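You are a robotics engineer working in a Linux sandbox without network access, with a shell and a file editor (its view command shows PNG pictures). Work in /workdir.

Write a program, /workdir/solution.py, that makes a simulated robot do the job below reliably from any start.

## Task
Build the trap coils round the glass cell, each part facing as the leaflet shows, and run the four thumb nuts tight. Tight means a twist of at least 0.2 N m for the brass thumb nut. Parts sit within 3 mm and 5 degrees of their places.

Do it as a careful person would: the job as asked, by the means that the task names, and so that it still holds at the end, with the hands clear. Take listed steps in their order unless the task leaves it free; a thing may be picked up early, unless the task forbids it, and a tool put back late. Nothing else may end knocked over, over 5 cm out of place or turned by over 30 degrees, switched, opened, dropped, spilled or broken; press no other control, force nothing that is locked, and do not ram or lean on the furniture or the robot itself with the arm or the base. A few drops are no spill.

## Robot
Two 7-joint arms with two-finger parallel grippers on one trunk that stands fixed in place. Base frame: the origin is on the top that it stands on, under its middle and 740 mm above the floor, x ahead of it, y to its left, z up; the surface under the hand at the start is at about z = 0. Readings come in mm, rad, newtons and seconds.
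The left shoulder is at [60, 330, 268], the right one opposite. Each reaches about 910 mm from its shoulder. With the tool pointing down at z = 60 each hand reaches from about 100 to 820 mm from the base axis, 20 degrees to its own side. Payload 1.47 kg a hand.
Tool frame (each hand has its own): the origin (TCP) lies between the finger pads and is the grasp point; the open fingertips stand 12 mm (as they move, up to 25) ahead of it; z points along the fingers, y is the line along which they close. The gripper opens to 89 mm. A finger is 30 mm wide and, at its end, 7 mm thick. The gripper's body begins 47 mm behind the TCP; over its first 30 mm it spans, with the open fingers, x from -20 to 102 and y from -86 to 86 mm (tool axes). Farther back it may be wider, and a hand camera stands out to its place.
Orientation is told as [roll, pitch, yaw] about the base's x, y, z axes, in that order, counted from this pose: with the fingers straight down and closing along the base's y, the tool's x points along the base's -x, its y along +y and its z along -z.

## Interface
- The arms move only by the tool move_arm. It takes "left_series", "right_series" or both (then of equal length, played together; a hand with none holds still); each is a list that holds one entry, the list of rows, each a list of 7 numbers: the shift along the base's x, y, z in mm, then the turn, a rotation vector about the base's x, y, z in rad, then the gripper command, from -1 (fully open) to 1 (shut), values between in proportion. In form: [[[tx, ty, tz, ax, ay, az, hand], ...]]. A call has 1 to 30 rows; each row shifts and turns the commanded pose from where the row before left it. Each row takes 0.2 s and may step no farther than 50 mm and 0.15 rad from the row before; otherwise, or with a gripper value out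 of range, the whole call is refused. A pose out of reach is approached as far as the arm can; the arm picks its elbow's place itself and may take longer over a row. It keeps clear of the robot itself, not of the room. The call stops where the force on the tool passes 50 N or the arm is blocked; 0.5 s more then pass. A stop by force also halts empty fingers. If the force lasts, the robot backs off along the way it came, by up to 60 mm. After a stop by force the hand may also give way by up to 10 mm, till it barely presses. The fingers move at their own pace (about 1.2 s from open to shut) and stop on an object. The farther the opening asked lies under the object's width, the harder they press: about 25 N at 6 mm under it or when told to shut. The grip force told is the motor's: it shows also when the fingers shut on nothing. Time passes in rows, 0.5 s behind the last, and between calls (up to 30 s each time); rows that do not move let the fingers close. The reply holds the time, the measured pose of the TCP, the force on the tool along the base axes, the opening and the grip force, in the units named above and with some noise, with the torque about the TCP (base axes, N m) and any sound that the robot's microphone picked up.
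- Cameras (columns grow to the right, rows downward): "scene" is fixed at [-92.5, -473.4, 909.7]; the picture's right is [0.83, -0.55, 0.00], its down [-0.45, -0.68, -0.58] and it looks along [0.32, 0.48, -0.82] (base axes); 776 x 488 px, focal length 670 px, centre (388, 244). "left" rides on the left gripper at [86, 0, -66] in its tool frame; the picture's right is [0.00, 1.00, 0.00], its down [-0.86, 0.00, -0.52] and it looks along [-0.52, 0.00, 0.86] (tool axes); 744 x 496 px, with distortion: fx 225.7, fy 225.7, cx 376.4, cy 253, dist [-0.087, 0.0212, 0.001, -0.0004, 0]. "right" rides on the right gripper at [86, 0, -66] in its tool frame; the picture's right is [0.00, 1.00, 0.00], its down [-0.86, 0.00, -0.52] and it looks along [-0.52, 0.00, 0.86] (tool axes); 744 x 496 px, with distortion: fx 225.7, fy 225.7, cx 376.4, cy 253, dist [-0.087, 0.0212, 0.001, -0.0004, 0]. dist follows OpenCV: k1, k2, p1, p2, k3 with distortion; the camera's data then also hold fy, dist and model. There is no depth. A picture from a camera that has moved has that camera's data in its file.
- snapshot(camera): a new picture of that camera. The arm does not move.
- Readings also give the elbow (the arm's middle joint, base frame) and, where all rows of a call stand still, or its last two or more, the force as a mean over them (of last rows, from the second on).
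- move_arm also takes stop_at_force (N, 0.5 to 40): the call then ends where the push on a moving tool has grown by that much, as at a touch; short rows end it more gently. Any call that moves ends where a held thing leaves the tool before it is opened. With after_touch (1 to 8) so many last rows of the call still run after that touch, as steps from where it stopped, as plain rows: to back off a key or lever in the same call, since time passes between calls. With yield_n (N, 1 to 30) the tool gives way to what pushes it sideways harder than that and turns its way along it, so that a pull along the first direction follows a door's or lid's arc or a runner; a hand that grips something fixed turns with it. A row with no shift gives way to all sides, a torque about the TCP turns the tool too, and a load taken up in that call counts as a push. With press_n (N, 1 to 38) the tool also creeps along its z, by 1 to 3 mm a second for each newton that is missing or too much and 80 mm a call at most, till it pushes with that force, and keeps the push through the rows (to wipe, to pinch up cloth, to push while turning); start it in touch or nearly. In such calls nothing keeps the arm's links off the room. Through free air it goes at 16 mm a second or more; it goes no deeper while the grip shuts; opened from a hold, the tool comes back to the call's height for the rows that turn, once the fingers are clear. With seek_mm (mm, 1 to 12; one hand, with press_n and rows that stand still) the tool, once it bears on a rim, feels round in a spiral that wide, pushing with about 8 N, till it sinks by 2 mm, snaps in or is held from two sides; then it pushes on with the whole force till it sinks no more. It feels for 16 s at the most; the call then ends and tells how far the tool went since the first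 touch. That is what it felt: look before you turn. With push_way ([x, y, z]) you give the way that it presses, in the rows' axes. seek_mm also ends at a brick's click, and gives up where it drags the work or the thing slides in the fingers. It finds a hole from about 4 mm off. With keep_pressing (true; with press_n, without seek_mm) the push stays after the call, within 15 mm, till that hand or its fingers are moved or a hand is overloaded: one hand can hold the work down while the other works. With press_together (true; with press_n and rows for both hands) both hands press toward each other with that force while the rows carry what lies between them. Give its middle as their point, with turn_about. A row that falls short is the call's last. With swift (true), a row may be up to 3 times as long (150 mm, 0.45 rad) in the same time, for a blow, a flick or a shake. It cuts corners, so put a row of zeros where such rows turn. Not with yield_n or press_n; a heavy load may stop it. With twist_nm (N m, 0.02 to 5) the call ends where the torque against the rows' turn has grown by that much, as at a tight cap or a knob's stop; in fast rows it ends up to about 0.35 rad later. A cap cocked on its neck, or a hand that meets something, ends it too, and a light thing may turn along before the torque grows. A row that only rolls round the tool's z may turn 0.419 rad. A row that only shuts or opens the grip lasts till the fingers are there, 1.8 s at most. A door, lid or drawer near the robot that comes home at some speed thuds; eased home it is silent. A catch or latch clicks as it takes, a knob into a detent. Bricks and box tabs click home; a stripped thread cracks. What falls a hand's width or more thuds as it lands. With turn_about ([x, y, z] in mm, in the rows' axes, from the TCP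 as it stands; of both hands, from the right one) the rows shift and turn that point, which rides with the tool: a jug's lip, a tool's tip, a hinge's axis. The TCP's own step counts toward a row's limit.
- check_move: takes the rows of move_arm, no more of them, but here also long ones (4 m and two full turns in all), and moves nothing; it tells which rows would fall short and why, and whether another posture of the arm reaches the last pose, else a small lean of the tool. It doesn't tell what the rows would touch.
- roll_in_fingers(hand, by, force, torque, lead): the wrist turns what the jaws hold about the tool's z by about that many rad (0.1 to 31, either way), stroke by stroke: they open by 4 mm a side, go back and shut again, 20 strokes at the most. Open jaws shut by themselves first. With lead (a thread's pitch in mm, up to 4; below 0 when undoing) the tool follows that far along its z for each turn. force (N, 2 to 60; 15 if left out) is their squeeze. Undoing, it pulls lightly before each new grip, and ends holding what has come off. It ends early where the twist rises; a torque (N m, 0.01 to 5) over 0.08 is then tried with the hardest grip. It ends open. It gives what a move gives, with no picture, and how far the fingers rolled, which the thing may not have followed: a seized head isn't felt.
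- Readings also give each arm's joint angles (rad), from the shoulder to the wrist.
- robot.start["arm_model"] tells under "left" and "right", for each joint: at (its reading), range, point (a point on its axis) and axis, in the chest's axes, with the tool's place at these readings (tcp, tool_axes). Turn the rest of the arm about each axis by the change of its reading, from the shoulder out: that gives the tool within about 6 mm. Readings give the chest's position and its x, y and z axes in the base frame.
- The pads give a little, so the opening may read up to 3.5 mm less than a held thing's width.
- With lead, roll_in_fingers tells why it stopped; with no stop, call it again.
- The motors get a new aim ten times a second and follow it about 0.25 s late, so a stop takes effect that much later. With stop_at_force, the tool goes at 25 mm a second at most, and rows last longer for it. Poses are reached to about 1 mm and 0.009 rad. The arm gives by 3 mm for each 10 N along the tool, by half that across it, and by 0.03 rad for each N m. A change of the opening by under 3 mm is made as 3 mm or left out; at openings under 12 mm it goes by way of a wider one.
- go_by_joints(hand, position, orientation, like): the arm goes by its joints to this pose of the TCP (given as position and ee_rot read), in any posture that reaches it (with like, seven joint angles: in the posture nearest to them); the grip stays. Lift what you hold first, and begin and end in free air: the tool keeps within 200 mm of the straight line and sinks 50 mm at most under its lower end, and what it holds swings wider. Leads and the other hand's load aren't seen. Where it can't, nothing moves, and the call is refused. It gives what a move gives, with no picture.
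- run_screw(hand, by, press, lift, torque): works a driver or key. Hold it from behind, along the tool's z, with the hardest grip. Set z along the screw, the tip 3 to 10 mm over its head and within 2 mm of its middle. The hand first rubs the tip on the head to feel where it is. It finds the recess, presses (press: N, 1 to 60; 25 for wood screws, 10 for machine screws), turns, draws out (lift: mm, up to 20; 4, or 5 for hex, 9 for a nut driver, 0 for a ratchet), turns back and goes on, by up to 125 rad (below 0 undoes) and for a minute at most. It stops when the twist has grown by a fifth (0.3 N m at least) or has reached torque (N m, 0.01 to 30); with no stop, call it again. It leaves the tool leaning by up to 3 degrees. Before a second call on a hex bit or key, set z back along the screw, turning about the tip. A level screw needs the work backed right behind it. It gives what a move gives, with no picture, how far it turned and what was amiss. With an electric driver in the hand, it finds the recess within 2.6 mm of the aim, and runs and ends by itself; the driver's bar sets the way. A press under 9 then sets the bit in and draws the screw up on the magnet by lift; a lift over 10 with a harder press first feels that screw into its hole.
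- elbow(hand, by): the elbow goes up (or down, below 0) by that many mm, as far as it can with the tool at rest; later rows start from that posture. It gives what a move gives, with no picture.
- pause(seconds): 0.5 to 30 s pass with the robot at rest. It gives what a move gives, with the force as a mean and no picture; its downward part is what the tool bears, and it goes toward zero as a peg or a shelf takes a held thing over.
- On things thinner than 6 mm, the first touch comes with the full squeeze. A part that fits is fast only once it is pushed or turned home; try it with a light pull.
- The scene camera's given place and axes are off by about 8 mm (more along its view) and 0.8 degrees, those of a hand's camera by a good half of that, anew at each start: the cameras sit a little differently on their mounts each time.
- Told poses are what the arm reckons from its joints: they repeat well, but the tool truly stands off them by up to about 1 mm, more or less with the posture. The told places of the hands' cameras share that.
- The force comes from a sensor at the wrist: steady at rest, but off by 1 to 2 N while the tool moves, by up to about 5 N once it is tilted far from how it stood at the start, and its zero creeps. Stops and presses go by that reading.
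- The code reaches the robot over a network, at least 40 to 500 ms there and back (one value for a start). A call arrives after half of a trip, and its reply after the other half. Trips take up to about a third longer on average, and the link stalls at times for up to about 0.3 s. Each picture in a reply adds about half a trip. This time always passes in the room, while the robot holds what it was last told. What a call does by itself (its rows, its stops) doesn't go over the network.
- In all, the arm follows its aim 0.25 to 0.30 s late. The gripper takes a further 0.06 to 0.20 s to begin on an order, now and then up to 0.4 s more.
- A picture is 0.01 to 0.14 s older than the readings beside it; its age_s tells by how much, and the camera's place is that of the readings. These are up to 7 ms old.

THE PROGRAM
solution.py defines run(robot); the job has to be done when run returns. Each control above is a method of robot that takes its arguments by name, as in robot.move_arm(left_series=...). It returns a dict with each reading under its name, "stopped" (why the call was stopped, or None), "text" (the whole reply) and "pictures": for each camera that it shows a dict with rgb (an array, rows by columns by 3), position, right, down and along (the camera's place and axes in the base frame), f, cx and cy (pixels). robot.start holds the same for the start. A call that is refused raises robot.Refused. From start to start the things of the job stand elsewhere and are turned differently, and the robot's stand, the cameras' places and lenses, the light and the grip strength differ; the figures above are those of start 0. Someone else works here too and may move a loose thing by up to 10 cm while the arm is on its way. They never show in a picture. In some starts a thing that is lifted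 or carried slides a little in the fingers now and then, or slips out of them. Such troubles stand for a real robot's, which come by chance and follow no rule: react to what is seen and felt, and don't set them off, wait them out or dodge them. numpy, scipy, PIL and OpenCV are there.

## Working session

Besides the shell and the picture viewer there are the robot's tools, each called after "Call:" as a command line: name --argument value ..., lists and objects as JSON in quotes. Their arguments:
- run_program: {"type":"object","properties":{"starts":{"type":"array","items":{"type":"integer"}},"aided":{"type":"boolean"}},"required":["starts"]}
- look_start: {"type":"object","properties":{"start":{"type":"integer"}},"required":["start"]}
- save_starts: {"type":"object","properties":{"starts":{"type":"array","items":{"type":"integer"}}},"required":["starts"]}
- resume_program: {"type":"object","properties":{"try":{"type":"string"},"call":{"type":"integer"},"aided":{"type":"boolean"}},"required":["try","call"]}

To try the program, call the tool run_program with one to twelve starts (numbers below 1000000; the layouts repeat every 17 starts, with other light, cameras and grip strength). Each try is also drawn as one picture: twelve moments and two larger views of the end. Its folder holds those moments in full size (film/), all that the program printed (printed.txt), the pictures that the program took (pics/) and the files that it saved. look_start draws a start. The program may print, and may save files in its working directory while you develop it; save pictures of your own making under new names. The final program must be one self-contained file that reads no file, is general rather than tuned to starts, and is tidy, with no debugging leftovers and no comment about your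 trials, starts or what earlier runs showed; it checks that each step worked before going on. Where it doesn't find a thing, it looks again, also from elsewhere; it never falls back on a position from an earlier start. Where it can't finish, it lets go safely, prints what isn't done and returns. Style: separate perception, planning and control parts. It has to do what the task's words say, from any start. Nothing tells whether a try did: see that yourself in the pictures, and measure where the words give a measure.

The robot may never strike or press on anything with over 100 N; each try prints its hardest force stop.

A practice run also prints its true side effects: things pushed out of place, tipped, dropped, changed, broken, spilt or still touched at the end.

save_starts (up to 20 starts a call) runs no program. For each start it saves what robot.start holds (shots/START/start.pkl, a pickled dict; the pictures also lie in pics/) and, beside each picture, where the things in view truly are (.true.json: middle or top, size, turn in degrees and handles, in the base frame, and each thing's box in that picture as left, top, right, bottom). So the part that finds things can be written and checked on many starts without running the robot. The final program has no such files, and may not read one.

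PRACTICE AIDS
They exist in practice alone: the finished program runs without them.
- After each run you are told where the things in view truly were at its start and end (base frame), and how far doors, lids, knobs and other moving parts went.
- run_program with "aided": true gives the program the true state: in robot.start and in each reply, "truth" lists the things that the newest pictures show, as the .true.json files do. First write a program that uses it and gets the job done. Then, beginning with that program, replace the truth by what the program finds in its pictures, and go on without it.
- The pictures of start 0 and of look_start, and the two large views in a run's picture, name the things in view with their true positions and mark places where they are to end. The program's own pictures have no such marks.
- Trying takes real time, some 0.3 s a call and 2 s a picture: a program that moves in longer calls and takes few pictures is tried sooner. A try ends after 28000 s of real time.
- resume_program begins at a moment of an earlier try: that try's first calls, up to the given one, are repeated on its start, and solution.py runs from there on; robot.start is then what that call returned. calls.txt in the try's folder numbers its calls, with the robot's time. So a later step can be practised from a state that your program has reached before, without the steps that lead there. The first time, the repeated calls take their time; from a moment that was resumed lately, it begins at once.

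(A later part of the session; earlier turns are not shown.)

```bash
cd /workdir && cat dev/p4.py
```

```text
# =============================================================================================
# Planning
# =============================================================================================

# The leaflet's steps: each part's seat in the stand's frame, and the height of its underside
# where it first meets the rods or the cradle.
Step = namedtuple("Step", "kind seat entry")
ROD_END = 114.0
STEPS = ([Step(PLATE, Pose((0, 0, BASE_TOP)), ROD_END), Step(RED_COIL, Pose((0, 0, 29)), ROD_END),
          Step(CELL, Pose((0, 74.4, 48.2)), 54.0)]
         + [Step(SPACER, Pose((x, y, 33.5)), ROD_END) for x, y in RODS]
         + [Step(BLUE_COIL, Pose((0, 0, 78)), ROD_END - 14.2), Step(PLATE, Pose((0, 0, 97)), ROD_END)]
         + [Step(NUT, Pose((x, y, NUT_RESTING)), ROD_END) for x, y in RODS])
TRAVEL_HEIGHT = 135.0
QUARTER = TURN / 4

# The opening that the fingers read on a part, and the one with which they come and go.
Jaws = namedtuple("Jaws", "width opening")
JAWS = {PLATE: Jaws(30.5, 41.0), RED_COIL: Jaws(30.7, 41.0), BLUE_COIL: Jaws(30.7, 41.0),
        CELL: Jaws(30.0, 42.0), SPACER: Jaws(15.2, 27.0), NUT: Jaws(25.2, 37.0)}
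KNOB_JAWS, FLANK_JAWS = Jaws(21.0, 32.0), Jaws(29.6, 42.0)
EAR_JAWS, SWEEPING_JAWS = Jaws(18.6, 31.0), Jaws(6.0, 6.0)

# How far a small part may lie to one side of the pads' middle.
ASIDES = (0, 4, -4, 7.5, -7.5, 11.5, -11.5)

# A ring that is held by an ear swings on it as on a hinge: the ears' middles, how far the ring
# hangs down from one, and the slope at which it is let go when it is laid out.
EARS = {kind: np.array([(x, y, height) for x, y in RODS])
        for kind, height in ((PLATE, 4.0), (RED_COIL, 2.25), (BLUE_COIL, 16.5))}
EAR_SPAN, LAID_SLOPE = 122.4, 0.35

# The tilts about its y axis at which a part stays on the table, each with the most times
# that it then has to be laid down anew before it stands upright.
RESTS = {CELL: {0.0: 0, QUARTER: 1, -QUARTER: 1}, SPACER: {0.0: 0, QUARTER: 1, -QUARTER: 1},
         NUT: {0.0: 0, NUT_ON_RIM: 1, -NUT_ON_RIM: 1, QUARTER: 2, -QUARTER: 2, math.pi: 3},
         **{kind: {0.0: 0} for kind in RINGS}}

# A way to hold a part: the tool's pose in the part's frame, and how awkward that is.
Hold = namedtuple("Hold", "tool jaws cost")
# A way to move a part: the tool's poses for taking it and for letting it go, and the part's
# pose on the table, or None if it goes to its seat.
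Move = namedtuple("Move", "arm thing hold pick put rest")


def pads_on(jaws, spot, heading, lean, aside=0.0, depth=0.0):
    """The tool's pose with that spot between the pads, so far aside and behind the fingertips."""
    turn = about_z(heading) @ spin([0, lean, 0]) @ DOWNWARD
    return Pose(spot - turn @ [aside, 0, fingertip(jaws.width) - depth], turn)


def ring_holds(kind):
    """Holds on a ring's wall, between the ears, with one finger in the bore."""
    sides = (QUARTER, -QUARTER, 0.0 if kind is PLATE else math.pi)
    tips = {0.0: 1.6, 0.17: 4.2, 0.35: 3.5} if kind is PLATE else {0.0: 2.5, 0.17: 11.0}
    leans = sorted({way * lean for way in (1, -1) for lean in tips})
    return [Hold(pads_on(JAWS[kind], about_z(side + aside) @ [27, 0, tips[abs(lean)]],
                         side + aside + way, lean),
                 JAWS[kind], 12 * abs(lean) + 40 * aside ** 2)
            for side, aside, way, lean
            in product(sides, (0.0, 0.15, -0.15, 0.27, -0.27), (QUARTER, -QUARTER), leans)]


def cross_holds(kind, jaws, frame, headings, steepest, asides, depths, cost=0.0):
    """Holds across a part at a frame's origin, but for those that bite too little or meet the part."""
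    boxes = finger_boxes(jaws.opening) + PALM_BOXES + CAMERA_BOXES
    leans, found = np.radians(range(-steepest, steepest + 1, 15)), []
    for heading, lean, aside, depth in product(headings, leans, asides, depths):
        tool = frame @ pads_on(jaws, np.zeros(3), heading, lean, aside, depth)
        points, bite = tool.local(kind.points), depth + 4.6 * abs(math.cos(lean))
        if bite > 3 and not any((np.abs(points - box.pose.t) < box.half + 1).all(axis=1).any()
                                for box in boxes):
            found.append(Hold(tool, jaws, cost + 3 * min(abs(lean), 0.8) + 0.1 * abs(aside)
                              + 0.2 * (depths[0] - depth) + 0.7 * max(4 - depth, 0)))
    return found


def ear_holds(kind):
    found = []
    for ear in EARS[kind]:
        outward = Pose(ear, about_z(math.atan2(ear[1], ear[0])))
        found += cross_holds(kind, EAR_JAWS, outward, (0, math.pi), 180, (0, 8, -8), (6, 2.8, 1.1), 8.0)
    return found


def cell_holds():
    """Holds on the cell's block and knob, and from either flank for when it lies on the other."""
    across = (QUARTER, -QUARTER)
    found = cross_holds(CELL, JAWS[CELL], Pose((0, 0, 19)), across, 60, (0,), (9, 7, 5))
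    found += cross_holds(CELL, KNOB_JAWS, CELL.shapes[0].pose, np.arange(12) * TURN / 12, 90,
                         ASIDES, (5, 2.3), 4.0)
    for side in (1, -1):
        flank = Pose((4.5 * side, -22, 14.7), spin([0, side * QUARTER, 0]))
        found += cross_holds(CELL, FLANK_JAWS, flank, across, 30, (0,), (9, 5), 4.0)
    return found


@lru_cache(maxsize=None)
def holds(kind):
    if kind in RINGS:
        return ring_holds(kind) + ear_holds(kind)
    if kind is CELL:
        return cell_holds()
    height, steepest = (45, 90) if kind is SPACER else (10.3, 180)
    return cross_holds(kind, JAWS[kind], Pose(height * UP), (0,), steepest, ASIDES,
                       (7, 5.5, 4, 2.5, 0.8))


def pinched_ear(kind, hold):
    """The middle of the ear that is between the pads, and the way from the ring's middle to it."""
    ear = min(EARS[kind], key=lambda ear: np.linalg.norm(hold.tool.local(ear) - 20 * UP))
    return ear, unit(ear * [1, 1, 0])


def along_pads(tool):
    """The steepest way up along the pads."""
    return unit(UP - tool.R[2, 1] * tool.R[:, 1])


def borne(kind, hold, tool):
    """How a part that is held so lies in the tool frame once it is lifted."""
    if hold.jaws != EAR_JAWS:
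        return hold.tool.inverse()
    ear, outward = pinched_ear(kind, hold)
    turn = axes_with((0, 1, 0), along_pads(tool) @ tool.R) @ axes_with(hold.tool.R[:, 1], outward).T
    return Pose(hold.tool.local(ear) - turn @ ear, turn)


def laying(kind, hold, slope):
    """The upright tool as it lays a ring out by an ear, in the frame in which the ring ends flat."""
    ear, outward = pinched_ear(kind, hold)
    turn = axes_with(hold.tool.R[:, 1], -UP)
    spot = ear * [1, 1, 0] + EAR_SPAN * (1.15 * (math.cos(slope) - 1) * outward + math.sin(slope) * UP)
    return Pose(spot - turn @ hold.tool.local(ear), turn)


def faces(kind, pose):
    """The poses of a part that can't be told from this one."""
    if kind not in ROUND:
        return [pose]
    if math.sin(pose.tilt) > 0.05:
        pose = Pose(pose.t, about_z(math.atan2(pose.axis[1], pose.axis[0])) @ spin([0, pose.tilt, 0]))
    ends = [pose]
    if kind is SPACER and pose.tilt > 1:
        ends.append(pose @ Pose().turned([0, math.pi, 0], kind.middle))
    return [end @ Pose(R=about_z(k * TURN / 24)) for end in ends for k in range(24)]


@lru_cache(maxsize=None)
def hand_points(opening, closed):
    """Points on the hand, in the tool frame, as it closes from the one opening to the other."""
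    fine = finger_boxes(opening) + finger_boxes(closed)[::4]
    coarse = PALM_BOXES + CAMERA_BOXES + [WRIST_TUBE]
    return np.vstack([shape.pose.apply(shape.surface(step))
                      for shapes, step in ((fine, 5.0), (coarse, 9.0)) for shape in shapes])


def closing(jaws):
    return hand_points(jaws.opening, jaws.width)


class Relief:
    """How high the things stand over each spot of the table, and within margins round it."""

    GRAIN = 2.0
    CORNER = np.array([-400.0, -1000.0])
    CELLS = (700, 1000)
    MARGINS = (2, 4, 8, 16)
    WALL, NEIGHBOURS = 1000.0, 260.0

    def __init__(self, scene, without=None, spared=None):
        """What stands right under the spared point is left out: the rod that a part goes on."""
        heights = np.zeros(self.CELLS, np.float32)
        points = np.vstack([thing.points for thing in scene.besides(without)])
        if spared is not None:
            points = points[np.hypot(*(points - spared).T[:2]) > 3.5]
        np.maximum.at(heights, self._cells(points), points[:, 2])
        x, y = [self.CORNER[axis] + self.GRAIN * np.arange(self.CELLS[axis]) for axis in (0, 1)]
        beyond = np.maximum(scene.table.right - y, y - scene.table.left)
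        heights[:, beyond > 120] = self.NEIGHBOURS
        heights[x > scene.table.far - 8] = self.WALL
        self.heights, self.layers = heights, []
        for margin in self.MARGINS:
            steps = np.arange(-margin, margin + 1, self.GRAIN)
            disc = np.hypot(*np.meshgrid(steps, steps)) < margin + 1
            self.layers.append(cv2.dilate(heights, disc.astype(np.uint8)))
        bare = (heights == 0) & (beyond < -70)
        self.room = cv2.distanceTransform(bare.astype(np.uint8), cv2.DIST_L2, 5)

    def _cells(self, points):
        cells = np.rint((points[:, :2] - self.CORNER) / self.GRAIN).astype(int)
        return tuple(np.clip(cells[:, axis], 0, self.CELLS[axis] - 1) for axis in (0, 1))

    def clearance(self, points, above=1.0):
        """The widest margin that these points keep from all that reaches up to them, or 0."""
        cells, kept = self._cells(points), 0
        for margin, layer in zip(self.MARGINS, self.layers):
            if (points[:, 2] < layer[cells] + above).any():
                break
            kept = margin
        return kept

    def overlap(self, points):
        """How many of these points lie well under the tops of the things."""
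        return np.count_nonzero(points[:, 2] < self.heights[self._cells(points)] - 3)

    def room_at(self, spots):
        """How far the table is bare round each spot."""
        return self.room[self._cells(spots)] * self.GRAIN


class Arm:
    """Where an arm reaches and how it swings.

    Its polar coordinates are the wrist's radius and bearing from the shoulder, the height of
    the TCP, the tool's roll and pitch, and its twist: the yaw counted from that bearing. The
    last joint ends its travel at twists of 0 and one turn.
    """

    WRIST = 247.0
    CRANK = 76.0
    JOINT = Tube(0, 0, 48, -45, 45).surface(12.0)

    def __init__(self, side):
        self.side = side
        self.shoulder = np.array([60.0, 330.0 * side, 268.0])
        self.failures = []

    def polar(self, tool, twist=math.pi):
        x, y, _ = tool.t - self.WRIST * tool.axis - self.shoulder
        roll, pitch, yaw = Rotation.from_matrix(tool.R @ DOWNWARD).as_euler("xyz")
        bearing = math.atan2(y, x)
        return np.array([math.hypot(x, y), bearing, tool.t[2], roll, pitch,
                         twist + wrap(yaw - bearing - twist)])

    def tool_at(self, polar):
        radius, bearing, height, roll, pitch, twist = polar
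        turn = Rotation.from_euler("xyz", [roll, pitch, bearing + twist]).as_matrix() @ DOWNWARD
        x, y, _ = self.shoulder + about_z(bearing)[:, 0] * radius + self.WRIST * turn[:, 2]
        return Pose((x, y, height), turn)

    def joint(self, tool):
        """Where the forearm ends."""
        wrist = tool.t - self.WRIST * tool.axis
        inward = self.shoulder - wrist
        return wrist + self.CRANK * unit(inward - inward @ tool.axis * tool.axis)

    def stretch(self, tool):
        return np.linalg.norm(self.joint(tool) - self.shoulder)

    def clearance(self, tool, points, relief, above=1.0):
        return relief.clearance(np.vstack([tool.apply(points), self.joint(tool) + self.JOINT]), above)

    def cost(self, tool, points, relief):
        """How awkward it is to come straight down to this pose; infinite where it can't be done."""
        lean, roll = math.pi - tool.tilt, abs(tool.R[2, 1])
        if lean > 1.1 or roll > 0.6:
            return math.inf
        stretch = self.stretch(tool)
        apart = min(flat_distance(tool.t - back * tool.axis, self.shoulder * [1, -1, 1]) + spare
                    for back, spare in ((self.WRIST, 0), (120, 30)))
        if not 104 < stretch < 640 or apart < 140:
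            return math.inf
        twist = abs(self.polar(tool)[5] - math.pi)
        clearance = self.clearance(tool, points, relief) if twist < math.pi - 0.2 else 0
        return ({0: math.inf, 2: 4.0, 4: 1.5, 8: 0.3, 16: 0.0}[clearance] + 1.5 * lean + 10 * roll
                + 0.05 * twist ** 2 + 3 * ramp(twist, 2.6, 2.95)
                + ramp(stretch, 140, 104) + ramp(stretch, 500, 640) + 6 * ramp(apart, 225, 160)
                + self.misgivings(tool))

    def misgivings(self, tool):
        """The cost of being like the poses that have failed before."""
        return sum(0.4 + 8 * ramp(np.linalg.norm(spin_of(tool.R @ failed.R.T)), 0.45, 0.1)
                   for failed in self.failures if np.linalg.norm(tool.t - failed.t) < 35)

    def route(self, start, twist, goal, points, relief):
        """Poses from start to goal that swing round the shoulder clear of all things, or None."""
        first, last = self.polar(start, twist), self.polar(goal)
        change = np.abs(last - first)
        length = math.hypot(change[0], change[1] * max(first[0], last[0]), change[2])
        shares = np.linspace(0, 1, 2 + int(max(length / 40, (change[1] + change[3:].sum()) / 0.14)))
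        hump = np.sqrt(np.maximum(np.sin(math.pi * shares), 0))[:, None]
        enough = min(self.clearance(pose, points, relief, 8) for pose in (start, goal))
        detours = sorted(product((0, 50, 100, 160, -60), (0, 50, 110, 180)),
                         key=lambda detour: abs(detour[0]) + detour[1])
        for wanted, (inward, rise) in product((16, 8, 4), detours):
            polars = first + shares[:, None] * (last - first) + hump * [-inward, 0, rise, 0, 0, 0]
            poses = [self.tool_at(polar) for polar in polars[1:]]
            if all(100 < self.stretch(pose) < 645
                   and self.clearance(pose, points, relief, 8) >= min(wanted, enough)
                   for pose in poses[:-1]):
                return poses
        return None


def raised(tool, points, height=TRAVEL_HEIGHT, way=UP):
    """The pose above this one, along way, at which none of the points is under that height."""
    return tool.shifted(max(height - (tool.apply(points) @ way).min(), 0) * way)


def way_in(thing, pick, jaws):
    """The line along which the fingers come: along the bore if one goes into it."""
    return thing.pose.axis if thing.kind in RINGS and jaws != EAR_JAWS else along_pads(pick)


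def hovering(thing, pick, jaws):
    """The pose on that line at which the hand is just clear of the part."""
    way = way_in(thing, pick, jaws)
    return raised(pick, closing(jaws), (thing.points @ way).max() + 3, way)


def thinned(route, most):
    """At most so many poses of a route, with its last one."""
    return route[::-math.ceil(len(route) / most)][::-1]


def aligned(tool, load, pose):
    """The tool's pose, near this one, that brings its load to that pose, or a like-looking one."""
    part = tool @ load.pose
    if load.kind in ROUND:
        turn = unit(np.cross(part.axis, pose.axis)) * (pose.inverse() @ part).tilt
    else:
        turn = spin_of(pose.R @ part.R.T)
    return tool.turned(turn, part.t).shifted(pose.t - part.t)


def upright_tool(x, y, z, yaw):
    return Pose((x, y, z), about_z(yaw) @ DOWNWARD)


def on_nut(x, y, z, yaw):
    """The upright tool on a nut whose underside is at that point."""
    return upright_tool(x, y, z + 5 + fingertip(JAWS[NUT].width), yaw)


def mountable(kind, hold):
    """Whether a part that is held so can go straight to its seat."""
    axial = hold.tool.tilt > math.pi - 0.07 and flat_distance(hold.tool.t, (0, 0)) < 2
    return hold.jaws == JAWS[kind] and (kind is not NUT or axial)


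class Planner:
    """Chooses how to take a part and where to put it.

    A part goes to its seat if it can. If not, it is laid on a bare spot, as nearly upright as
    may be, to be taken anew. One that the fingers can't get round is swept into the open.
    """

    RELAY_COST, REST_COST = 4.0, 16.0

    def __init__(self, arms, scene, kind):
        self.arms, self.scene, self.kind = arms, scene, kind

    @staticmethod
    def ranked(arm, hold, poses, relief):
        """The tool's poses on a part in one of these poses, with their costs, best first."""
        tools = [pose @ hold.tool for pose in poses]
        costs = [arm.cost(tool, closing(hold.jaws), relief) for tool in tools]
        return [(costs[k], tools[k]) for k in np.argsort(costs) if costs[k] < math.inf]

    def crowding(self, spots, relief):
        """How badly each spot suits the part; from 6 on, it doesn't fit there or is out of reach."""
        room = relief.room_at(spots) - np.hypot(*self.kind.points.T[:2]).max()
        span = np.min([np.hypot(*(spots - arm.shoulder).T[:2]) for arm in self.arms], axis=0)
        return 4 * ramp(room, 70, 10) + 2 * ramp(span, 270, 190) + 6 * ((room < 10) | (span < 190))

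    def bare_spots(self, near, relief):
        """Spots on the bare table, not far from this point, on which to lay the part."""
        x, y = np.meshgrid(np.arange(150, 480, 15.0), np.arange(-450, 451, 15.0))
        spots = np.stack([x, y, 0 * x], -1).reshape(-1, 3)
        cost = self.crowding(spots, relief)
        cost = np.where(cost < 6, cost + np.hypot(*(spots - near).T[:2]) / 300, math.inf)
        chosen = []
        while len(chosen) < 6 and cost.min() < math.inf:
            chosen.append(spots[cost.argmin()])
            cost[np.linalg.norm(spots - chosen[-1], axis=1) < 70] = math.inf
        return chosen

    def relays(self, arm, hold, tilt, spots, relief, most_drop):
        """Ways to leave the part so tilted on one of the spots: cost, tool's pose and part's pose.

        Where the fingers reach the table first, the part drops the rest of the way.
        """
        if hold.jaws == EAR_JAWS:
            hold = hold._replace(tool=laying(self.kind, hold, LAID_SLOPE))
        rest = resting(self.kind, np.zeros(3), tilt, 0, 0).pose
        drop = max(1.1 - (rest @ hold.tool).apply(closing(hold.jaws))[:, 2].min(), 0)
        found = []
        for rank, spot in enumerate(spots if drop <= most_drop else []):
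            poses = [Pose(spot + drop * UP, about_z(k * TURN / 12)) @ rest for k in range(12)]
            found += [(cost + 0.3 * rank + drop, put, (put @ hold.tool.inverse()).shifted(-drop * UP))
                      for cost, put in self.ranked(arm, hold, poses, relief)]
        return found

    def best_relay(self, arm, hold, near):
        """The tool's pose and the part's for getting rid of a part that is held so, or None."""
        relief = Relief(self.scene)
        spots = self.bare_spots(near, relief)
        ways = [(cost + self.REST_COST * more, put, rest) for tilt, more in RESTS[self.kind].items()
                for cost, put, rest in self.relays(arm, hold, tilt, spots, relief, 25.0)]
        return min(ways, key=itemgetter(0))[1:] if ways else None

    def moves(self, thing, seat, seat_relief):
        """The moves of one part, as lazy series of what each costs at least, ending in the move."""
        relief, whole = Relief(self.scene, without=thing), Relief(self.scene)
        spots, poses = self.bare_spots(thing.middle, relief), faces(self.kind, thing.pose)

        def open_to(arm, pick, jaws):
            if jaws == EAR_JAWS and not arm.clearance(pick, hand_points(jaws.opening, jaws.opening), whole):
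                return False
            return arm.clearance(hovering(thing, pick, jaws), closing(jaws), relief) > 0

        @lru_cache(maxsize=None)
        def best_pick(arm, hold):
            return next(((cost, pick) for cost, pick in self.ranked(arm, hold, poses, relief)
                         if open_to(arm, pick, hold.jaws)), None)

        def weigh(arm, hold, tilt, cost):
            yield cost, None
            if best_pick(arm, hold) is None:
                return
            pick_cost, pick = best_pick(arm, hold)
            yield cost + pick_cost, None
            if tilt is None:
                puts = [(*put, None) for put in self.ranked(arm, hold, faces(self.kind, seat), seat_relief)]
            else:
                puts = self.relays(arm, hold, tilt, spots, relief, 4.0)
            if puts:
                put_cost, put, rest = min(puts, key=itemgetter(0))
                yield cost + pick_cost + put_cost, Move(arm, thing, hold, pick, put, rest)

        for arm, hold in product(self.arms, holds(self.kind)):
            if thing.pose.tilt < 0.1 and mountable(self.kind, hold):
                yield weigh(arm, hold, None, hold.cost)
            for tilt, more in RESTS[self.kind].items():
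                yield weigh(arm, hold, tilt, hold.cost + self.RELAY_COST + self.REST_COST * more)

    def best_move(self, things, seat):
        """The best way to take one of these parts toward the seat, or None."""
        seat_relief = Relief(self.scene, spared=seat.t)
        series = [costs for thing in things for costs in self.moves(thing, seat, seat_relief)]
        return next((move for _, move in heapq.merge(*series, key=itemgetter(0)) if move), None)

    def best_sweep(self, thing):
        """The arm, the pose with the fingertips beside a part and the shift that frees it, or None."""
        whole, relief = Relief(self.scene), Relief(self.scene, without=thing)
        points, hand, ways = thing.points, closing(SWEEPING_JAWS), []
        for heading in np.arange(24) * TURN / 24:
            way = about_z(heading)[:, 0]
            if relief.overlap(points + 25 * way) > relief.overlap(points):
                continue
            crowding = self.crowding(thing.middle + np.outer((90, 180), way), relief).sum()
            rear = points[np.argmin(points @ way + np.abs((points - thing.middle) @ np.cross(UP, way)))]
            low = points[np.hypot(*(points - rear).T[:2]) < 8][:, 2].min() + 2.5
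            for arm, turn, lean in product(self.arms, range(4), (0, 0.5, -0.5, 1.0, -1.0)):
                start = pads_on(SWEEPING_JAWS, np.array([*rear[:2], low]), heading + turn * QUARTER,
                                lean, 15 * np.sign(lean))
                start = start.shifted(-20 * way)
                if arm.cost(start, hand, whole) < math.inf:
                    cost = max(arm.cost(start.shifted(far * way), hand, relief) for far in (0, 35, 70, 110))
                    ways.append((cost + crowding, arm, start, 110 * way))
        return min((way for way in ways if way[0] < math.inf), key=itemgetter(0), default=[0])[1:] or None

    def best_reach(self, nut):
        """The arm and the upright pose with which to work on a nut that is on its rod."""
        relief, hold = Relief(self.scene, nut, nut.pose.t), Hold(on_nut(0, 0, 0, 0), JAWS[NUT], 0)
        ways = [(cost + 0.5 * (arm.polar(pose)[5] - math.pi) ** 2, arm, pose) for arm in self.arms
                for cost, pose in self.ranked(arm, hold, faces(NUT, nut.pose), relief)]
        return min(ways, key=itemgetter(0))[1:] if ways else None
```

```bash
cd /workdir && cat dev/p1.py
```

```text
"""Builds the trap coils round the glass cell and runs the four thumb nuts tight.

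The file has four parts: the shapes of the things and of the hand, perception (finding and
measuring things in the hand cameras' pictures), planning (grasps, clearance and routes) and
control (moving the arms and doing the job step by step). Lengths are mm, angles rad.
"""
import heapq
import math
import re
from collections import Counter, namedtuple
from contextlib import suppress
from functools import lru_cache, reduce
from itertools import product
from operator import itemgetter

import cv2
import numpy as np
from scipy import ndimage
from scipy.spatial.transform import Rotation

# =============================================================================================
# Shapes
# =============================================================================================

UP = np.array([0.0, 0.0, 1.0])
TURN = 2 * math.pi


def spin(vector):
    return Rotation.from_rotvec(vector).as_matrix()


def spin_of(matrix):
    return Rotation.from_matrix(matrix).as_rotvec()


def about_z(angle):
    return spin([0.0, 0.0, angle])


def unit(vectors):
    return vectors / (np.linalg.norm(vectors, axis=-1, keepdims=True) + 1e-12)


def wrap(angle):
    return (angle + math.pi) % TURN - math.pi


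def axes_with(y, z):
    return np.stack([np.cross(y, z), y, z], 1)


def flat_distance(a, b):
    return math.hypot(a[0] - b[0], a[1] - b[1])


class Pose:
    """A rigid placement: the axes R (as columns) and the origin t."""

    def __init__(self, t=(0.0, 0.0, 0.0), R=None):
        self.t = np.array(t, float)
        self.R = np.eye(3) if R is None else np.array(R, float)

    def __matmul__(self, other):
        return Pose(self.apply(other.t), self.R @ other.R)

    def inverse(self):
        return Pose(-self.t @ self.R, self.R.T)

    def apply(self, points):
        return np.asarray(points, float) @ self.R.T + self.t

    def local(self, points):
        return (np.asarray(points, float) - self.t) @ self.R

    def shifted(self, by):
        return Pose(self.t + by, self.R)

    def turned(self, vector, pivot):
        turn = spin(vector)
        return Pose(pivot + turn @ (self.t - pivot), turn @ self.R)

    @property
    def axis(self):
        return self.R[:, 2]

    @property
    def yaw(self):
        return math.atan2(self.R[1, 0], self.R[0, 0])

    @property
    def tilt(self):
        return math.acos(np.clip(self.R[2, 2], -1.0, 1.0))


def spaced(low, high, step):
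    return np.linspace(low, high, max(2, math.ceil((high - low) / step) + 1))


def slab_span(start, ways, half):
    """Where along each ray it enters and leaves the slab from -half to half."""
    ways = np.where(np.abs(ways) < 1e-9, 1e-9, ways)
    first, second = (-half - start) / ways, (half - start) / ways
    return np.minimum(first, second), np.maximum(first, second)


class Box:
    """A block between two corners. Only exact shapes are used for measuring."""

    def __init__(self, low, high, colour=None, exact=True, frame=Pose()):
        low, high = np.array(low, float), np.array(high, float)
        self.pose, self.half = frame @ Pose((low + high) / 2), (high - low) / 2
        self.colour, self.exact = colour, exact
        self.size = float(np.linalg.norm(self.half))

    def outline(self, eye, step):
        """Points on the outline as seen from eye, its direction there, and a way outward."""
        found = [np.zeros((0, 9))]
        for axis in range(3):
            a, b = (axis + 1) % 3, (axis + 2) % 3
            count = int(np.clip(2 * self.half[axis] / step, 2, 40))
            for side_a, side_b in ((1, 1), (1, -1), (-1, 1), (-1, -1)):
                if (eye[a] * side_a > self.half[a]) != (eye[b] * side_b > self.half[b]):
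                    edge = np.zeros((count, 9))
                    edge[:, axis] = ((np.arange(count) + 0.5) * 2 / count - 1) * self.half[axis]
                    edge[:, a], edge[:, b] = side_a * self.half[a], side_b * self.half[b]
                    edge[:, 3 + axis], edge[:, 6 + a], edge[:, 6 + b] = 1, side_a, side_b
                    found.append(edge)
        return np.hsplit(np.vstack(found), 3)

    def entry(self, eye, ways):
        """The multiple of each way at which its ray from eye meets the shape, or infinity."""
        enter, leave = slab_span(eye, ways, self.half)
        enter, leave = enter.max(axis=1), leave.min(axis=1)
        return np.where((enter < leave) & (leave > 0), enter, np.inf)

    def surface(self, step):
        grid = np.stack(np.meshgrid(*[spaced(-h, h, step) for h in self.half]), -1).reshape(-1, 3)
        return grid[(np.abs(grid) > self.half - 1e-6).any(axis=1)]


class Tube:
    """An upright cylinder, with or without a bore. It answers the same questions as Box."""

    def __init__(self, x, y, radius, low, high, colour=None, bore=0.0, exact=True):
        self.pose, self.half = Pose((x, y, (low + high) / 2)), (high - low) / 2
        self.radius, self.bore, self.colour, self.exact = radius, bore, colour, exact
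        self.size = math.hypot(radius, self.half)

    def outline(self, eye, step):
        found = [np.zeros((0, 9))]
        for radius, outward in ((self.radius, 1), (self.bore, -1))[:2 if self.bore else 1]:
            angles = np.linspace(0, TURN, int(np.clip(TURN * radius / step, 10, 100)), False)
            radial = np.stack([np.cos(angles), np.sin(angles), 0 * angles], 1)
            along = np.cross(UP, radial)
            wall_seen = (radial @ eye - radius) * outward > 0
            for end in (1, -1):
                rim = np.hstack([radius * radial + end * self.half * UP, along,
                                 outward * radial + end * UP])
                found.append(rim[wall_seen != (eye[2] * end > self.half)])
        away = math.hypot(eye[0], eye[1])
        if self.radius < min(away, 3 * self.half):
            count = int(np.clip(2 * self.half / step, 2, 30))
            heights = ((np.arange(count) + 0.5) * 2 / count - 1) * self.half
            for side in (1, -1):
                angle = math.atan2(eye[1], eye[0]) + side * math.acos(self.radius / away)
                radial = np.array([math.cos(angle), math.sin(angle), 0.0])
                wall = np.tile([*self.radius * radial, *UP, *radial], (count, 1))
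                wall[:, 2] = heights
                found.append(wall)
        return np.hsplit(np.vstack(found), 3)

    def entry(self, eye, ways):
        enter, leave = slab_span(eye[2], ways[:, 2], self.half)
        rate = ways[:, 0] ** 2 + ways[:, 1] ** 2 + 1e-12
        nearest = -(ways[:, :2] @ eye[:2]) / rate
        miss = eye[:2] @ eye[:2] - nearest ** 2 * rate
        within = np.sqrt(np.maximum(self.radius ** 2 - miss, 0) / rate)
        enter, leave = np.maximum(enter, nearest - within), np.minimum(leave, nearest + within)
        hit = (enter < leave) & (leave > 0)
        if self.bore:
            hollow = np.sqrt(np.maximum(self.bore ** 2 - miss, 0) / rate)
            in_bore = np.abs(enter - nearest) < hollow
            enter = np.where(in_bore, nearest + hollow, enter)
            hit &= enter < leave
        return np.where(hit, enter, np.inf)

    def surface(self, step):
        found = []
        for radius in spaced(self.bore, self.radius, step):
            angles = np.linspace(0, TURN, max(8, math.ceil(TURN * radius / step)), False)
            wall = radius in (self.bore, self.radius)
            for z in spaced(-self.half, self.half, step if wall else np.inf):
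                found.append(np.stack([radius * np.cos(angles), radius * np.sin(angles),
                                       z + 0 * angles], 1))
        return np.vstack(found)


class Kind:
    """What a thing is made of. Its frame lies in its underside when it stands upright."""

    def __init__(self, name, shapes, height, grain=3.0):
        self.name, self.shapes, self.height = name, shapes, height
        self.points = np.vstack([s.pose.apply(s.surface(grain)) for s in shapes])
        self.middle = height / 2 * UP
        self.size = float(np.linalg.norm(self.points - self.middle, axis=1).max())


class Thing:
    def __init__(self, kind, pose):
        self.kind, self.pose = kind, pose

    @property
    def middle(self):
        return self.pose.apply(self.kind.middle)

    @property
    def points(self):
        return self.pose.apply(self.kind.points)

    @property
    def top(self):
        return self.points[:, 2].max()


RODS = [(40.0, -40.0), (-40.0, 40.0), (-40.0, -40.0), (40.0, 40.0)]
ROD_TOP = 113.4
BASE_TOP = 21.0
BOARD_TOP = 8.0
NUT_RESTING, NUT_TIGHT = 110.5, 105.0


def ring_shapes(colour, radius, height, ears):
    shapes = [Tube(0, 0, radius, 0, height, colour, bore=18.0)]
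    for x, y in RODS:
        shapes.append(Tube(x, y, 9.25, *ears, colour, bore=4.15))
        shapes.append(Tube(0.8 * x, 0.8 * y, 8.5, *ears, colour, exact=False))
    return shapes


def coil_kind(colour, ears):
    connector = Box((43, -11, 3), (58, 11, 16), "white", exact=False)
    return Kind(f"{colour} coil", ring_shapes(colour, 44.0, 19.0, ears) + [connector], 19.0)


BARBS = [Box((-62, y - 3, 1.5), (-42, y + 3, 6.5), "barb", exact=False) for y in (-12, 12)]
PLATE = Kind("copper plate", ring_shapes("copper", 43.6, 8.0, (0, 8)) + BARBS, 8.0)
RED_COIL = coil_kind("red", (0, 4.5))
BLUE_COIL = coil_kind("blue", (14.2, 18.8))
RINGS = (PLATE, RED_COIL, BLUE_COIL)
CELL = Kind("glass cell", [Tube(0, 5.5, 10.6, 34.6, 43.8, "green"),
                           Box((-14.5, -23.2, 0), (14.5, 23.2, 29.4), "steel"),
                           Box((-10.9, -94.3, 4.2), (10.9, -27.3, 25.9), "glass")], 44.0)
SPACER = Kind("spacer", [Tube(0, 0, 7.85, 0.2, 57.8, "black")], 58.0, 2.0)
NUT = Kind("thumb nut", [Tube(0, 0, 12.9, 5.4, 14.7, "brass"), Tube(0, 0, 7.6, 0.2, 5.4, "brass"),
                         Tube(0, 0, 3.0, 14.7, 14.9, "hole"), Tube(0, 0, 3.0, 0, 0.2, "hole")],
           15.0, 2.0)
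ROUND = (SPACER, NUT)
PARTS = (*RINGS, CELL, *ROUND)
STAND = Kind("stand", [Tube(x, y, 2.9, BASE_TOP, ROD_TOP, "rod") for x, y in RODS]
             + [Box((-18.8, 47, BASE_TOP), (18.8, 101.5, 54), "black"),
                Box((-71.5, -65.5, 0), (71.5, 107.5, BASE_TOP), exact=False)], ROD_TOP, 4.0)
BOARD = Kind("peg board", [Box((-52, -105, BOARD_TOP - 0.5), (52, 105, BOARD_TOP), "white")]
             + [Tube(25, y, 2.0, BOARD_TOP, 24, "peg", exact=False) for y in (-78, -26, 26, 78)],
             24.0, 4.0)
LEAFLET = Kind("leaflet", [
    Box((-1, -210, 0), (0, 210, 297), "paper", frame=Pose(R=spin([0, 0.47, 0]))),
    Box((0, -210, 0), (1, 210, 270), exact=False, frame=Pose((193, 0, 0), spin([0, -0.22, 0])))],
    265.0, 4.0)
ROBOT_BODY = Kind("robot", [Tube(0, 0, 50, 0, 500, exact=False)]
                  + [Tube(60, y, radius, 0, top, exact=False)
                     for y in (330, -330) for radius, top in ((46, 330), (63, 10))], 500.0, 4.0)

DOWNWARD = np.diag([-1.0, 1.0, -1.0])
FULL_OPENING = 88.8


def fingertip(opening):
    """How far the fingertips stand ahead of the TCP at this opening."""
    return math.sqrt(55.0 ** 2 - (opening / 2 - 8.9) ** 2) - 30.04


def finger_boxes(opening):
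    """The two fingers with their linkage, in the tool frame."""
    tip, inner = fingertip(opening), opening / 2
    knuckle = np.interp(opening, (27, 53, 89), (62, 73, 86))
    boxes = []
    for side in (1, -1):
        for wide, near, far, back, front in ((15, inner, inner + 7, tip - 11, tip),
                                             (15, inner, inner + 12.5, tip - 45, tip - 11),
                                             (15, inner, inner + 30, tip - 65, tip - 40),
                                             (18, inner, knuckle, -85, tip - 55)):
            near, far = sorted((side * near, side * far))
            boxes.append(Box((-wide, near, back), (wide, far, front)))
    return boxes


PALM_BOXES = [Box((-24, -53, -85), (24, 53, -47)), Box((-38, -53, -160), (38, 53, -80))]
CAMERA_BOXES = [Box((70, -16, -88), (104, 16, -53)), Box((20, -20, -160), (104, 20, -85))]
WRIST_TUBE = Tube(0, 0, 48, -290, -160)
```

```bash
cd /workdir && cat dev/p2.py
```

```text
# =============================================================================================
# Perception: pictures, outlines and fits
# =============================================================================================

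def ramp(values, zero, one):
    return np.clip((values - zero) / (one - zero), 0.0, 1.0)


# How much a tone looks like each surface. A tone is log(red / green), log(green / blue) and
# log brightness, all taken against the grey of the table in the same picture.
LIKENESS = {
    "red": lambda u, v, b: ramp(u - np.abs(v), 0.15, 0.5),
    "blue": lambda u, v, b: ramp(np.minimum(-u, -v), 0.12, 0.3),
    "green": lambda u, v, b: ramp(np.minimum(-u, v), 0.05, 0.25),
    "copper": lambda u, v, b: ramp(np.minimum(2 * u, v), 0.08, 0.26) * ramp(u - v, 0.5, 0.25),
    "brass": lambda u, v, b: ramp(v - 0.8 * np.abs(u), 0.06, 0.24) * ramp(u, -0.25, -0.1),
    "rod": lambda u, v, b: ramp(u + v, 0.05, 0.4),
    "barb": lambda u, v, b: ramp(u + v - 0.5 * np.minimum(b, 0), 0.0, 0.6),
    "glass": lambda u, v, b: ramp(-u, 0.02, 0.12) * ramp(np.abs(v), 0.35, 0.2),
    "black": lambda u, v, b: (ramp(b, 0.2, -1.2)
                              * ramp(np.hypot(u, v) - 0.3 * ramp(b, -0.8, -1.6), 0.45, 0.2)),
    "hole": lambda u, v, b: ramp(b, 0.6, -1.8),
    "peg": lambda u, v, b: ramp(b, 0.7, -0.3),
    "white": lambda u, v, b: ramp(b, -0.1, 0.4) * ramp(np.hypot(u, v), 0.3, 0.18),
    "paper": lambda u, v, b: ramp(b, -0.5, 0.5),
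    "table": lambda u, v, b: ramp(np.hypot(u, v), 0.25, 0.15) * ramp(b, -1.0, -0.6),
}

Edges = namedtuple("Edges", "points slopes misses strength contrast colours")


class Camera:
    """A hand camera.

    Its correction is the pose that it truly has within the told one; its shift brings what its
    arm reckons into line with what the other arm does.
    """

    def __init__(self):
        self.correction = Pose()
        self.shift = np.zeros(3)


class View:
    """One picture of a hand camera, taken with the tool at this pose and opening."""

    def __init__(self, picture, camera, tool, opening):
        axes = np.stack([picture[key] for key in ("right", "down", "along")], 1)
        self.told = Pose(picture["position"], Rotation.from_matrix(axes).as_matrix())
        self.camera, self.tool = camera, tool
        self.focal = np.array([picture["f"], picture.get("fy", picture["f"])], float)
        self.centre = np.array([picture["cx"], picture["cy"]], float)
        self.distortion = [float(k) for k in picture.get("dist", [0.0] * 5)]
        self.image = cv2.GaussianBlur(np.asarray(picture["rgb"], np.float32), (0, 0), 0.6)
        self.free = self._free_of_hand(tool, opening)
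        self.grey = self._table_grey()

    @property
    def pose(self):
        return (self.told @ self.camera.correction).shifted(self.camera.shift)

    def _pixels(self, points):
        depth = np.maximum(points[..., 2], 1e-3)
        x, y = np.clip(points[..., 0] / depth, -3, 3), np.clip(points[..., 1] / depth, -3, 3)
        k1, k2, p1, p2, k3 = self.distortion
        r2 = x * x + y * y
        scale = 1 + r2 * (k1 + r2 * (k2 + r2 * k3))
        u = x * scale + 2 * p1 * x * y + p2 * (r2 + 2 * x * x)
        v = y * scale + p1 * (r2 + 2 * y * y) + 2 * p2 * x * y
        return np.stack([u, v], -1) * self.focal + self.centre

    def project(self, points):
        return self._pixels(self.pose.local(points))

    def _free_of_hand(self, tool, opening):
        free = np.zeros(self.image.shape[:2], np.uint8)
        free[4:-4, 4:-4] = 1
        for box in finger_boxes(opening) + PALM_BOXES[:1]:
            pixels = self.project((tool @ box.pose).apply(box.surface(15.0)))
            cv2.fillConvexPoly(free, cv2.convexHull(pixels.astype(np.int32)), 0)
        return cv2.erode(free, np.ones((5, 5), np.uint8))

    def _table_grey(self):
        x, y = np.meshgrid(np.arange(100, 500, 10.0), np.arange(-520, 520, 10.0))
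        pixels = self.project(np.stack([x, y, 0 * x], -1))
        colours = self.sample(pixels)[self.shows(pixels)]
        return np.median(colours if len(colours) > 100 else self.image[self.free > 0], axis=0)

    def shows(self, pixels):
        column = np.clip(pixels[..., 0], 0, self.free.shape[1] - 1).astype(int)
        row = np.clip(pixels[..., 1], 0, self.free.shape[0] - 1).astype(int)
        return self.free[row, column] > 0

    def sample(self, pixels, mode=cv2.INTER_LINEAR):
        return cv2.remap(self.image, pixels.astype(np.float32), None, mode,
                         borderMode=cv2.BORDER_REPLICATE)

    def tones(self, colours):
        logs = np.log((np.maximum(colours, 0) + 8) / (self.grey + 8))
        red, green, blue = logs[..., 0], logs[..., 1], logs[..., 2]
        return red - green, green - blue, (red + green + blue) / 3


def first_met(things, eye, points):
    """At what multiple of the way to each point its ray first meets a thing, and the colour there."""
    entries, colours = np.full(len(points), np.inf), np.full(len(points), None)
    for thing in things:
        for shape in thing.kind.shapes:
            pose = thing.pose @ shape.pose
            entry = shape.entry(pose.local(eye), (points - eye) @ pose.R)
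            colours[entry < entries] = shape.colour
            entries = np.minimum(entries, entry)
    return entries, colours


def hidden_by(things, eye, points):
    """Which of the points lie behind one of the things."""
    target = points.mean(axis=0)
    spread, way = np.linalg.norm(points - target, axis=1).max(), target - eye

    def in_the_way(thing):
        share = np.clip((thing.middle - eye) @ way / (way @ way), 0, 1)
        return np.linalg.norm(eye + share * way - thing.middle) < thing.kind.size + spread

    return first_met(filter(in_the_way, things), eye, points)[0] < 0.995


def outline(thing, view, others, cues):
    """The visible outline of a thing: points, the outward normal there, and the colours.

    It is that of the exact shapes, or with cues that of the shapes that are only cues.
    """
    shapes = thing.kind.shapes
    eye = thing.pose.local(view.pose.t)
    step = 2.5 * np.linalg.norm(eye - thing.kind.middle) / view.focal[0]
    points, normals, colours = [], [], []
    for shape in shapes:
        if shape.colour and shape.exact != cues:
            spots, along, outward = shape.outline(shape.pose.local(eye), step)
            across = unit(np.cross(spots - shape.pose.local(eye), along))
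            across *= np.sign(np.sum(across * outward, axis=1, keepdims=True))
            points.append(shape.pose.apply(spots))
            normals.append(across @ shape.pose.R.T)
            colours += [shape.colour] * len(spots)
    points, normals, colours = np.vstack(points), np.vstack(normals), np.array(colours)
    keep = view.shows(view.project(thing.pose.apply(points)))
    ways = points + 0.3 * normals - eye
    for shape in shapes:
        entry = shape.entry(shape.pose.local(eye), ways @ shape.pose.R)
        keep &= np.where(colours == shape.colour, np.isinf(entry), entry > 0.995)
    points, normals = thing.pose.apply(points[keep]), normals[keep] @ thing.pose.R.T
    others = [other for other in others if other is not thing]
    seen = ~hidden_by(others, view.pose.t, points) if len(points) else np.zeros(0, bool)
    return points[seen], normals[seen], colours[keep][seen]


def trace(thing, view, others, reach, cues=False):
    """Looks for the picture's edge within about reach pixels of each point of the outline.

    misses tell how far outward it lies, slopes how the outline moves with the point (pixels
    per mm), and contrast how much more the inside looks like the thing than the outside.
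    """
    points, normals, colours = outline(thing, view, others, cues)
    if not len(points):
        return Edges(points, points, *[np.zeros(0)] * 3, colours)
    pixels = view.project(points)
    jacobian = np.stack([view.project(points + 0.1 * axis) - pixels for axis in np.eye(3)], 2) * 10
    along = np.einsum("nij,nj->ni", jacobian, np.cross(points - view.pose.t, normals))
    across = unit(along[:, ::-1] * [1, -1])
    across *= np.sign(np.einsum("ni,nij,nj->n", across, jacobian, normals))[:, None]
    slopes = np.einsum("ni,nij->nj", across, jacobian)

    stride = 0.25 if reach < 2 else 0.5
    near, far = round(0.5 / stride), round(1.5 / stride)
    offsets = stride * np.arange(-round(2.5 * reach / stride) - far,
                                 round(2.5 * reach / stride) + far + 1)
    profiles = view.sample(pixels[:, None] + offsets[:, None] * across[:, None], cv2.INTER_CUBIC)
    likeness = np.zeros(profiles.shape[:2])
    for colour in set(colours) & set(LIKENESS):
        likeness[colours == colour] = LIKENESS[colour](*view.tones(profiles[colours == colour]))
    contrast = likeness[:, :-2 * far] - likeness[:, 2 * far:]
    profiles, offsets = profiles[:, far - near:near - far], offsets[far:-far]
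    steepness = np.linalg.norm(profiles[:, 2 * near:] - profiles[:, :-2 * near], axis=2)
    before, middle, after = steepness[:, :-2], steepness[:, 1:-1], steepness[:, 2:]
    merit = middle * ((middle >= before) & (middle > after))
    merit *= np.maximum(contrast[:, 1:-1] + 0.15, 0.03) * np.exp(-0.5 * (offsets[1:-1] / reach) ** 2)
    best = np.arange(len(points)), merit.argmax(axis=1)
    bend = np.minimum(before[best] - 2 * middle[best] + after[best], -1e-6)
    misses = offsets[1:-1][best[1]] + stride * np.clip((before - after)[best] / bend / 2, -1, 1)
    strength = ramp(middle[best], 3, 10) * (merit[best] > 0)
    return Edges(points, slopes, misses, strength, contrast[:, len(offsets) // 2], colours)


def robust_step(rows, misses, weights, spread, so_far, reach):
    """The step that best explains the misses, where all steps together stay within spread."""
    rows = rows * spread
    prior = np.divide(so_far, spread, out=np.zeros(len(spread)), where=spread > 0)
    step = np.zeros(len(spread))
    for scale in (1.5, 0.8, 0.5, 0.4):
        trust = weights / (1 + ((misses - rows @ step) / (scale * reach)) ** 2)
        step = np.linalg.solve(rows.T @ (rows * trust[:, None]) + np.eye(len(spread)),
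                               rows.T @ (trust * misses) - prior)
    return step * spread


def motion_rows(edges, pivot, axes):
    """How the outline moves with a shift along these axes and a turn about them at pivot."""
    return np.hstack([edges.slopes @ axes, np.cross(edges.points - pivot, edges.slopes) @ axes])


# How far a fit may move a thing: shifts along x, y and z, then turns about them.
ON_LEVEL = (20, 20, 0, 0, 0, 0.3)
ANY_WAY = (20, 20, 20, 0.3, 0.3, 0.3)


def fit(thing, views, others, spread, reaches=(4, 2.5, 1.5, 1, 1), axes=np.eye(3)):
    """Moves the thing until its outline lies on the edges in the pictures."""
    spread, so_far = np.array(spread, float), np.zeros(6)
    for reach in reaches:
        traces = [trace(thing, view, others, reach) for view in views]
        rows = np.vstack([motion_rows(edges, thing.middle, axes) for edges in traces])
        step = robust_step(rows, np.concatenate([edges.misses for edges in traces]),
                           np.concatenate([edges.strength for edges in traces]),
                           spread, so_far, reach)
        thing.pose = thing.pose.turned(axes @ step[3:], thing.middle).shifted(axes @ step[:3])
        so_far += step


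def match(thing, views, others):
    """The share of the thing's visible outline that the pictures bear out, and its length."""
    marks = []
    for view in views:
        edges = trace(thing, view, others, 1.5)
        coloured = np.where(edges.colours == "steel", 1.0, 0.4 + ramp(edges.contrast, 0, 0.35) * 0.6)
        marks.append(edges.strength * coloured * np.exp(-0.5 * (edges.misses / 0.7) ** 2))
    marks = np.concatenate(marks)
    return float(marks.sum()) / (len(marks) + 5), len(marks)


def refit(thing, views, others, tight, loose, axes=np.eye(3)):
    """The thing fitted within the tight spread, unless the loose one is clearly better."""
    others = [other for other in others if other is not thing]
    near, far = Thing(thing.kind, thing.pose), Thing(thing.kind, thing.pose)
    fit(near, views, others, tight, (2.5, 1.5, 1, 1), axes)
    fit(far, views, others, loose, (10, 7, 4, 2.5, 1.5, 1, 1), axes)
    near_match, far_match = match(near, views, others)[0], match(far, views, others)[0]
    return (far, far_match) if far_match > near_match + 0.12 else (near, near_match)


def nearest_views(point, views, count):
    """The views that show this point from nearest."""
    showing = [view for view in views if view.shows(view.project(point))]
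    return sorted(showing, key=lambda view: np.linalg.norm(view.pose.t - point))[:count]


def calibrate(camera, views, things, others, reaches):
    """Finds how the camera sits on its mount, along with the places of the things."""
    spread = np.array([5, 5, 5, 0.012, 0.012, 0.012] + [*ON_LEVEL] * len(things), float)
    so_far = np.zeros(len(spread))
    so_far[:6] = [*camera.correction.t, *spin_of(camera.correction.R)]
    for reach in reaches:
        rows, traces = [], []
        for index, thing in enumerate(things, 1):
            for view in nearest_views(thing.middle, views, len(views)):
                edges = trace(thing, view, others, reach)
                block = np.zeros((len(edges.points), len(spread)))
                block[:, :6] = -motion_rows(edges, view.pose.t, view.pose.R)
                block[:, 6 * index:6 * index + 6] = motion_rows(edges, thing.middle, np.eye(3))
                rows.append(block)
                traces.append(edges)
        if not traces:
            return
        step = robust_step(np.vstack(rows), np.concatenate([edges.misses for edges in traces]),
                           np.concatenate([edges.strength for edges in traces]),
                           spread, so_far, reach)
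        so_far += step
        camera.correction = camera.correction @ Pose(step[:3], spin(step[3:6]))
        for thing, move in zip(things, step[6:].reshape(-1, 6)):
            thing.pose = thing.pose.turned(move[3:], thing.middle).shifted(move[:3])


def reading_offset(views):
    """How far the tool stands, level, off its reading, where the camera's told place is right."""
    rows = np.vstack([np.hstack([view.tool.R, np.eye(3)[:, :2]]) for view in views])
    gaps = np.concatenate([view.told.t - view.tool.t for view in views])
    return np.append(np.linalg.lstsq(rows, gaps, rcond=None)[0][3:], 0.0)
```

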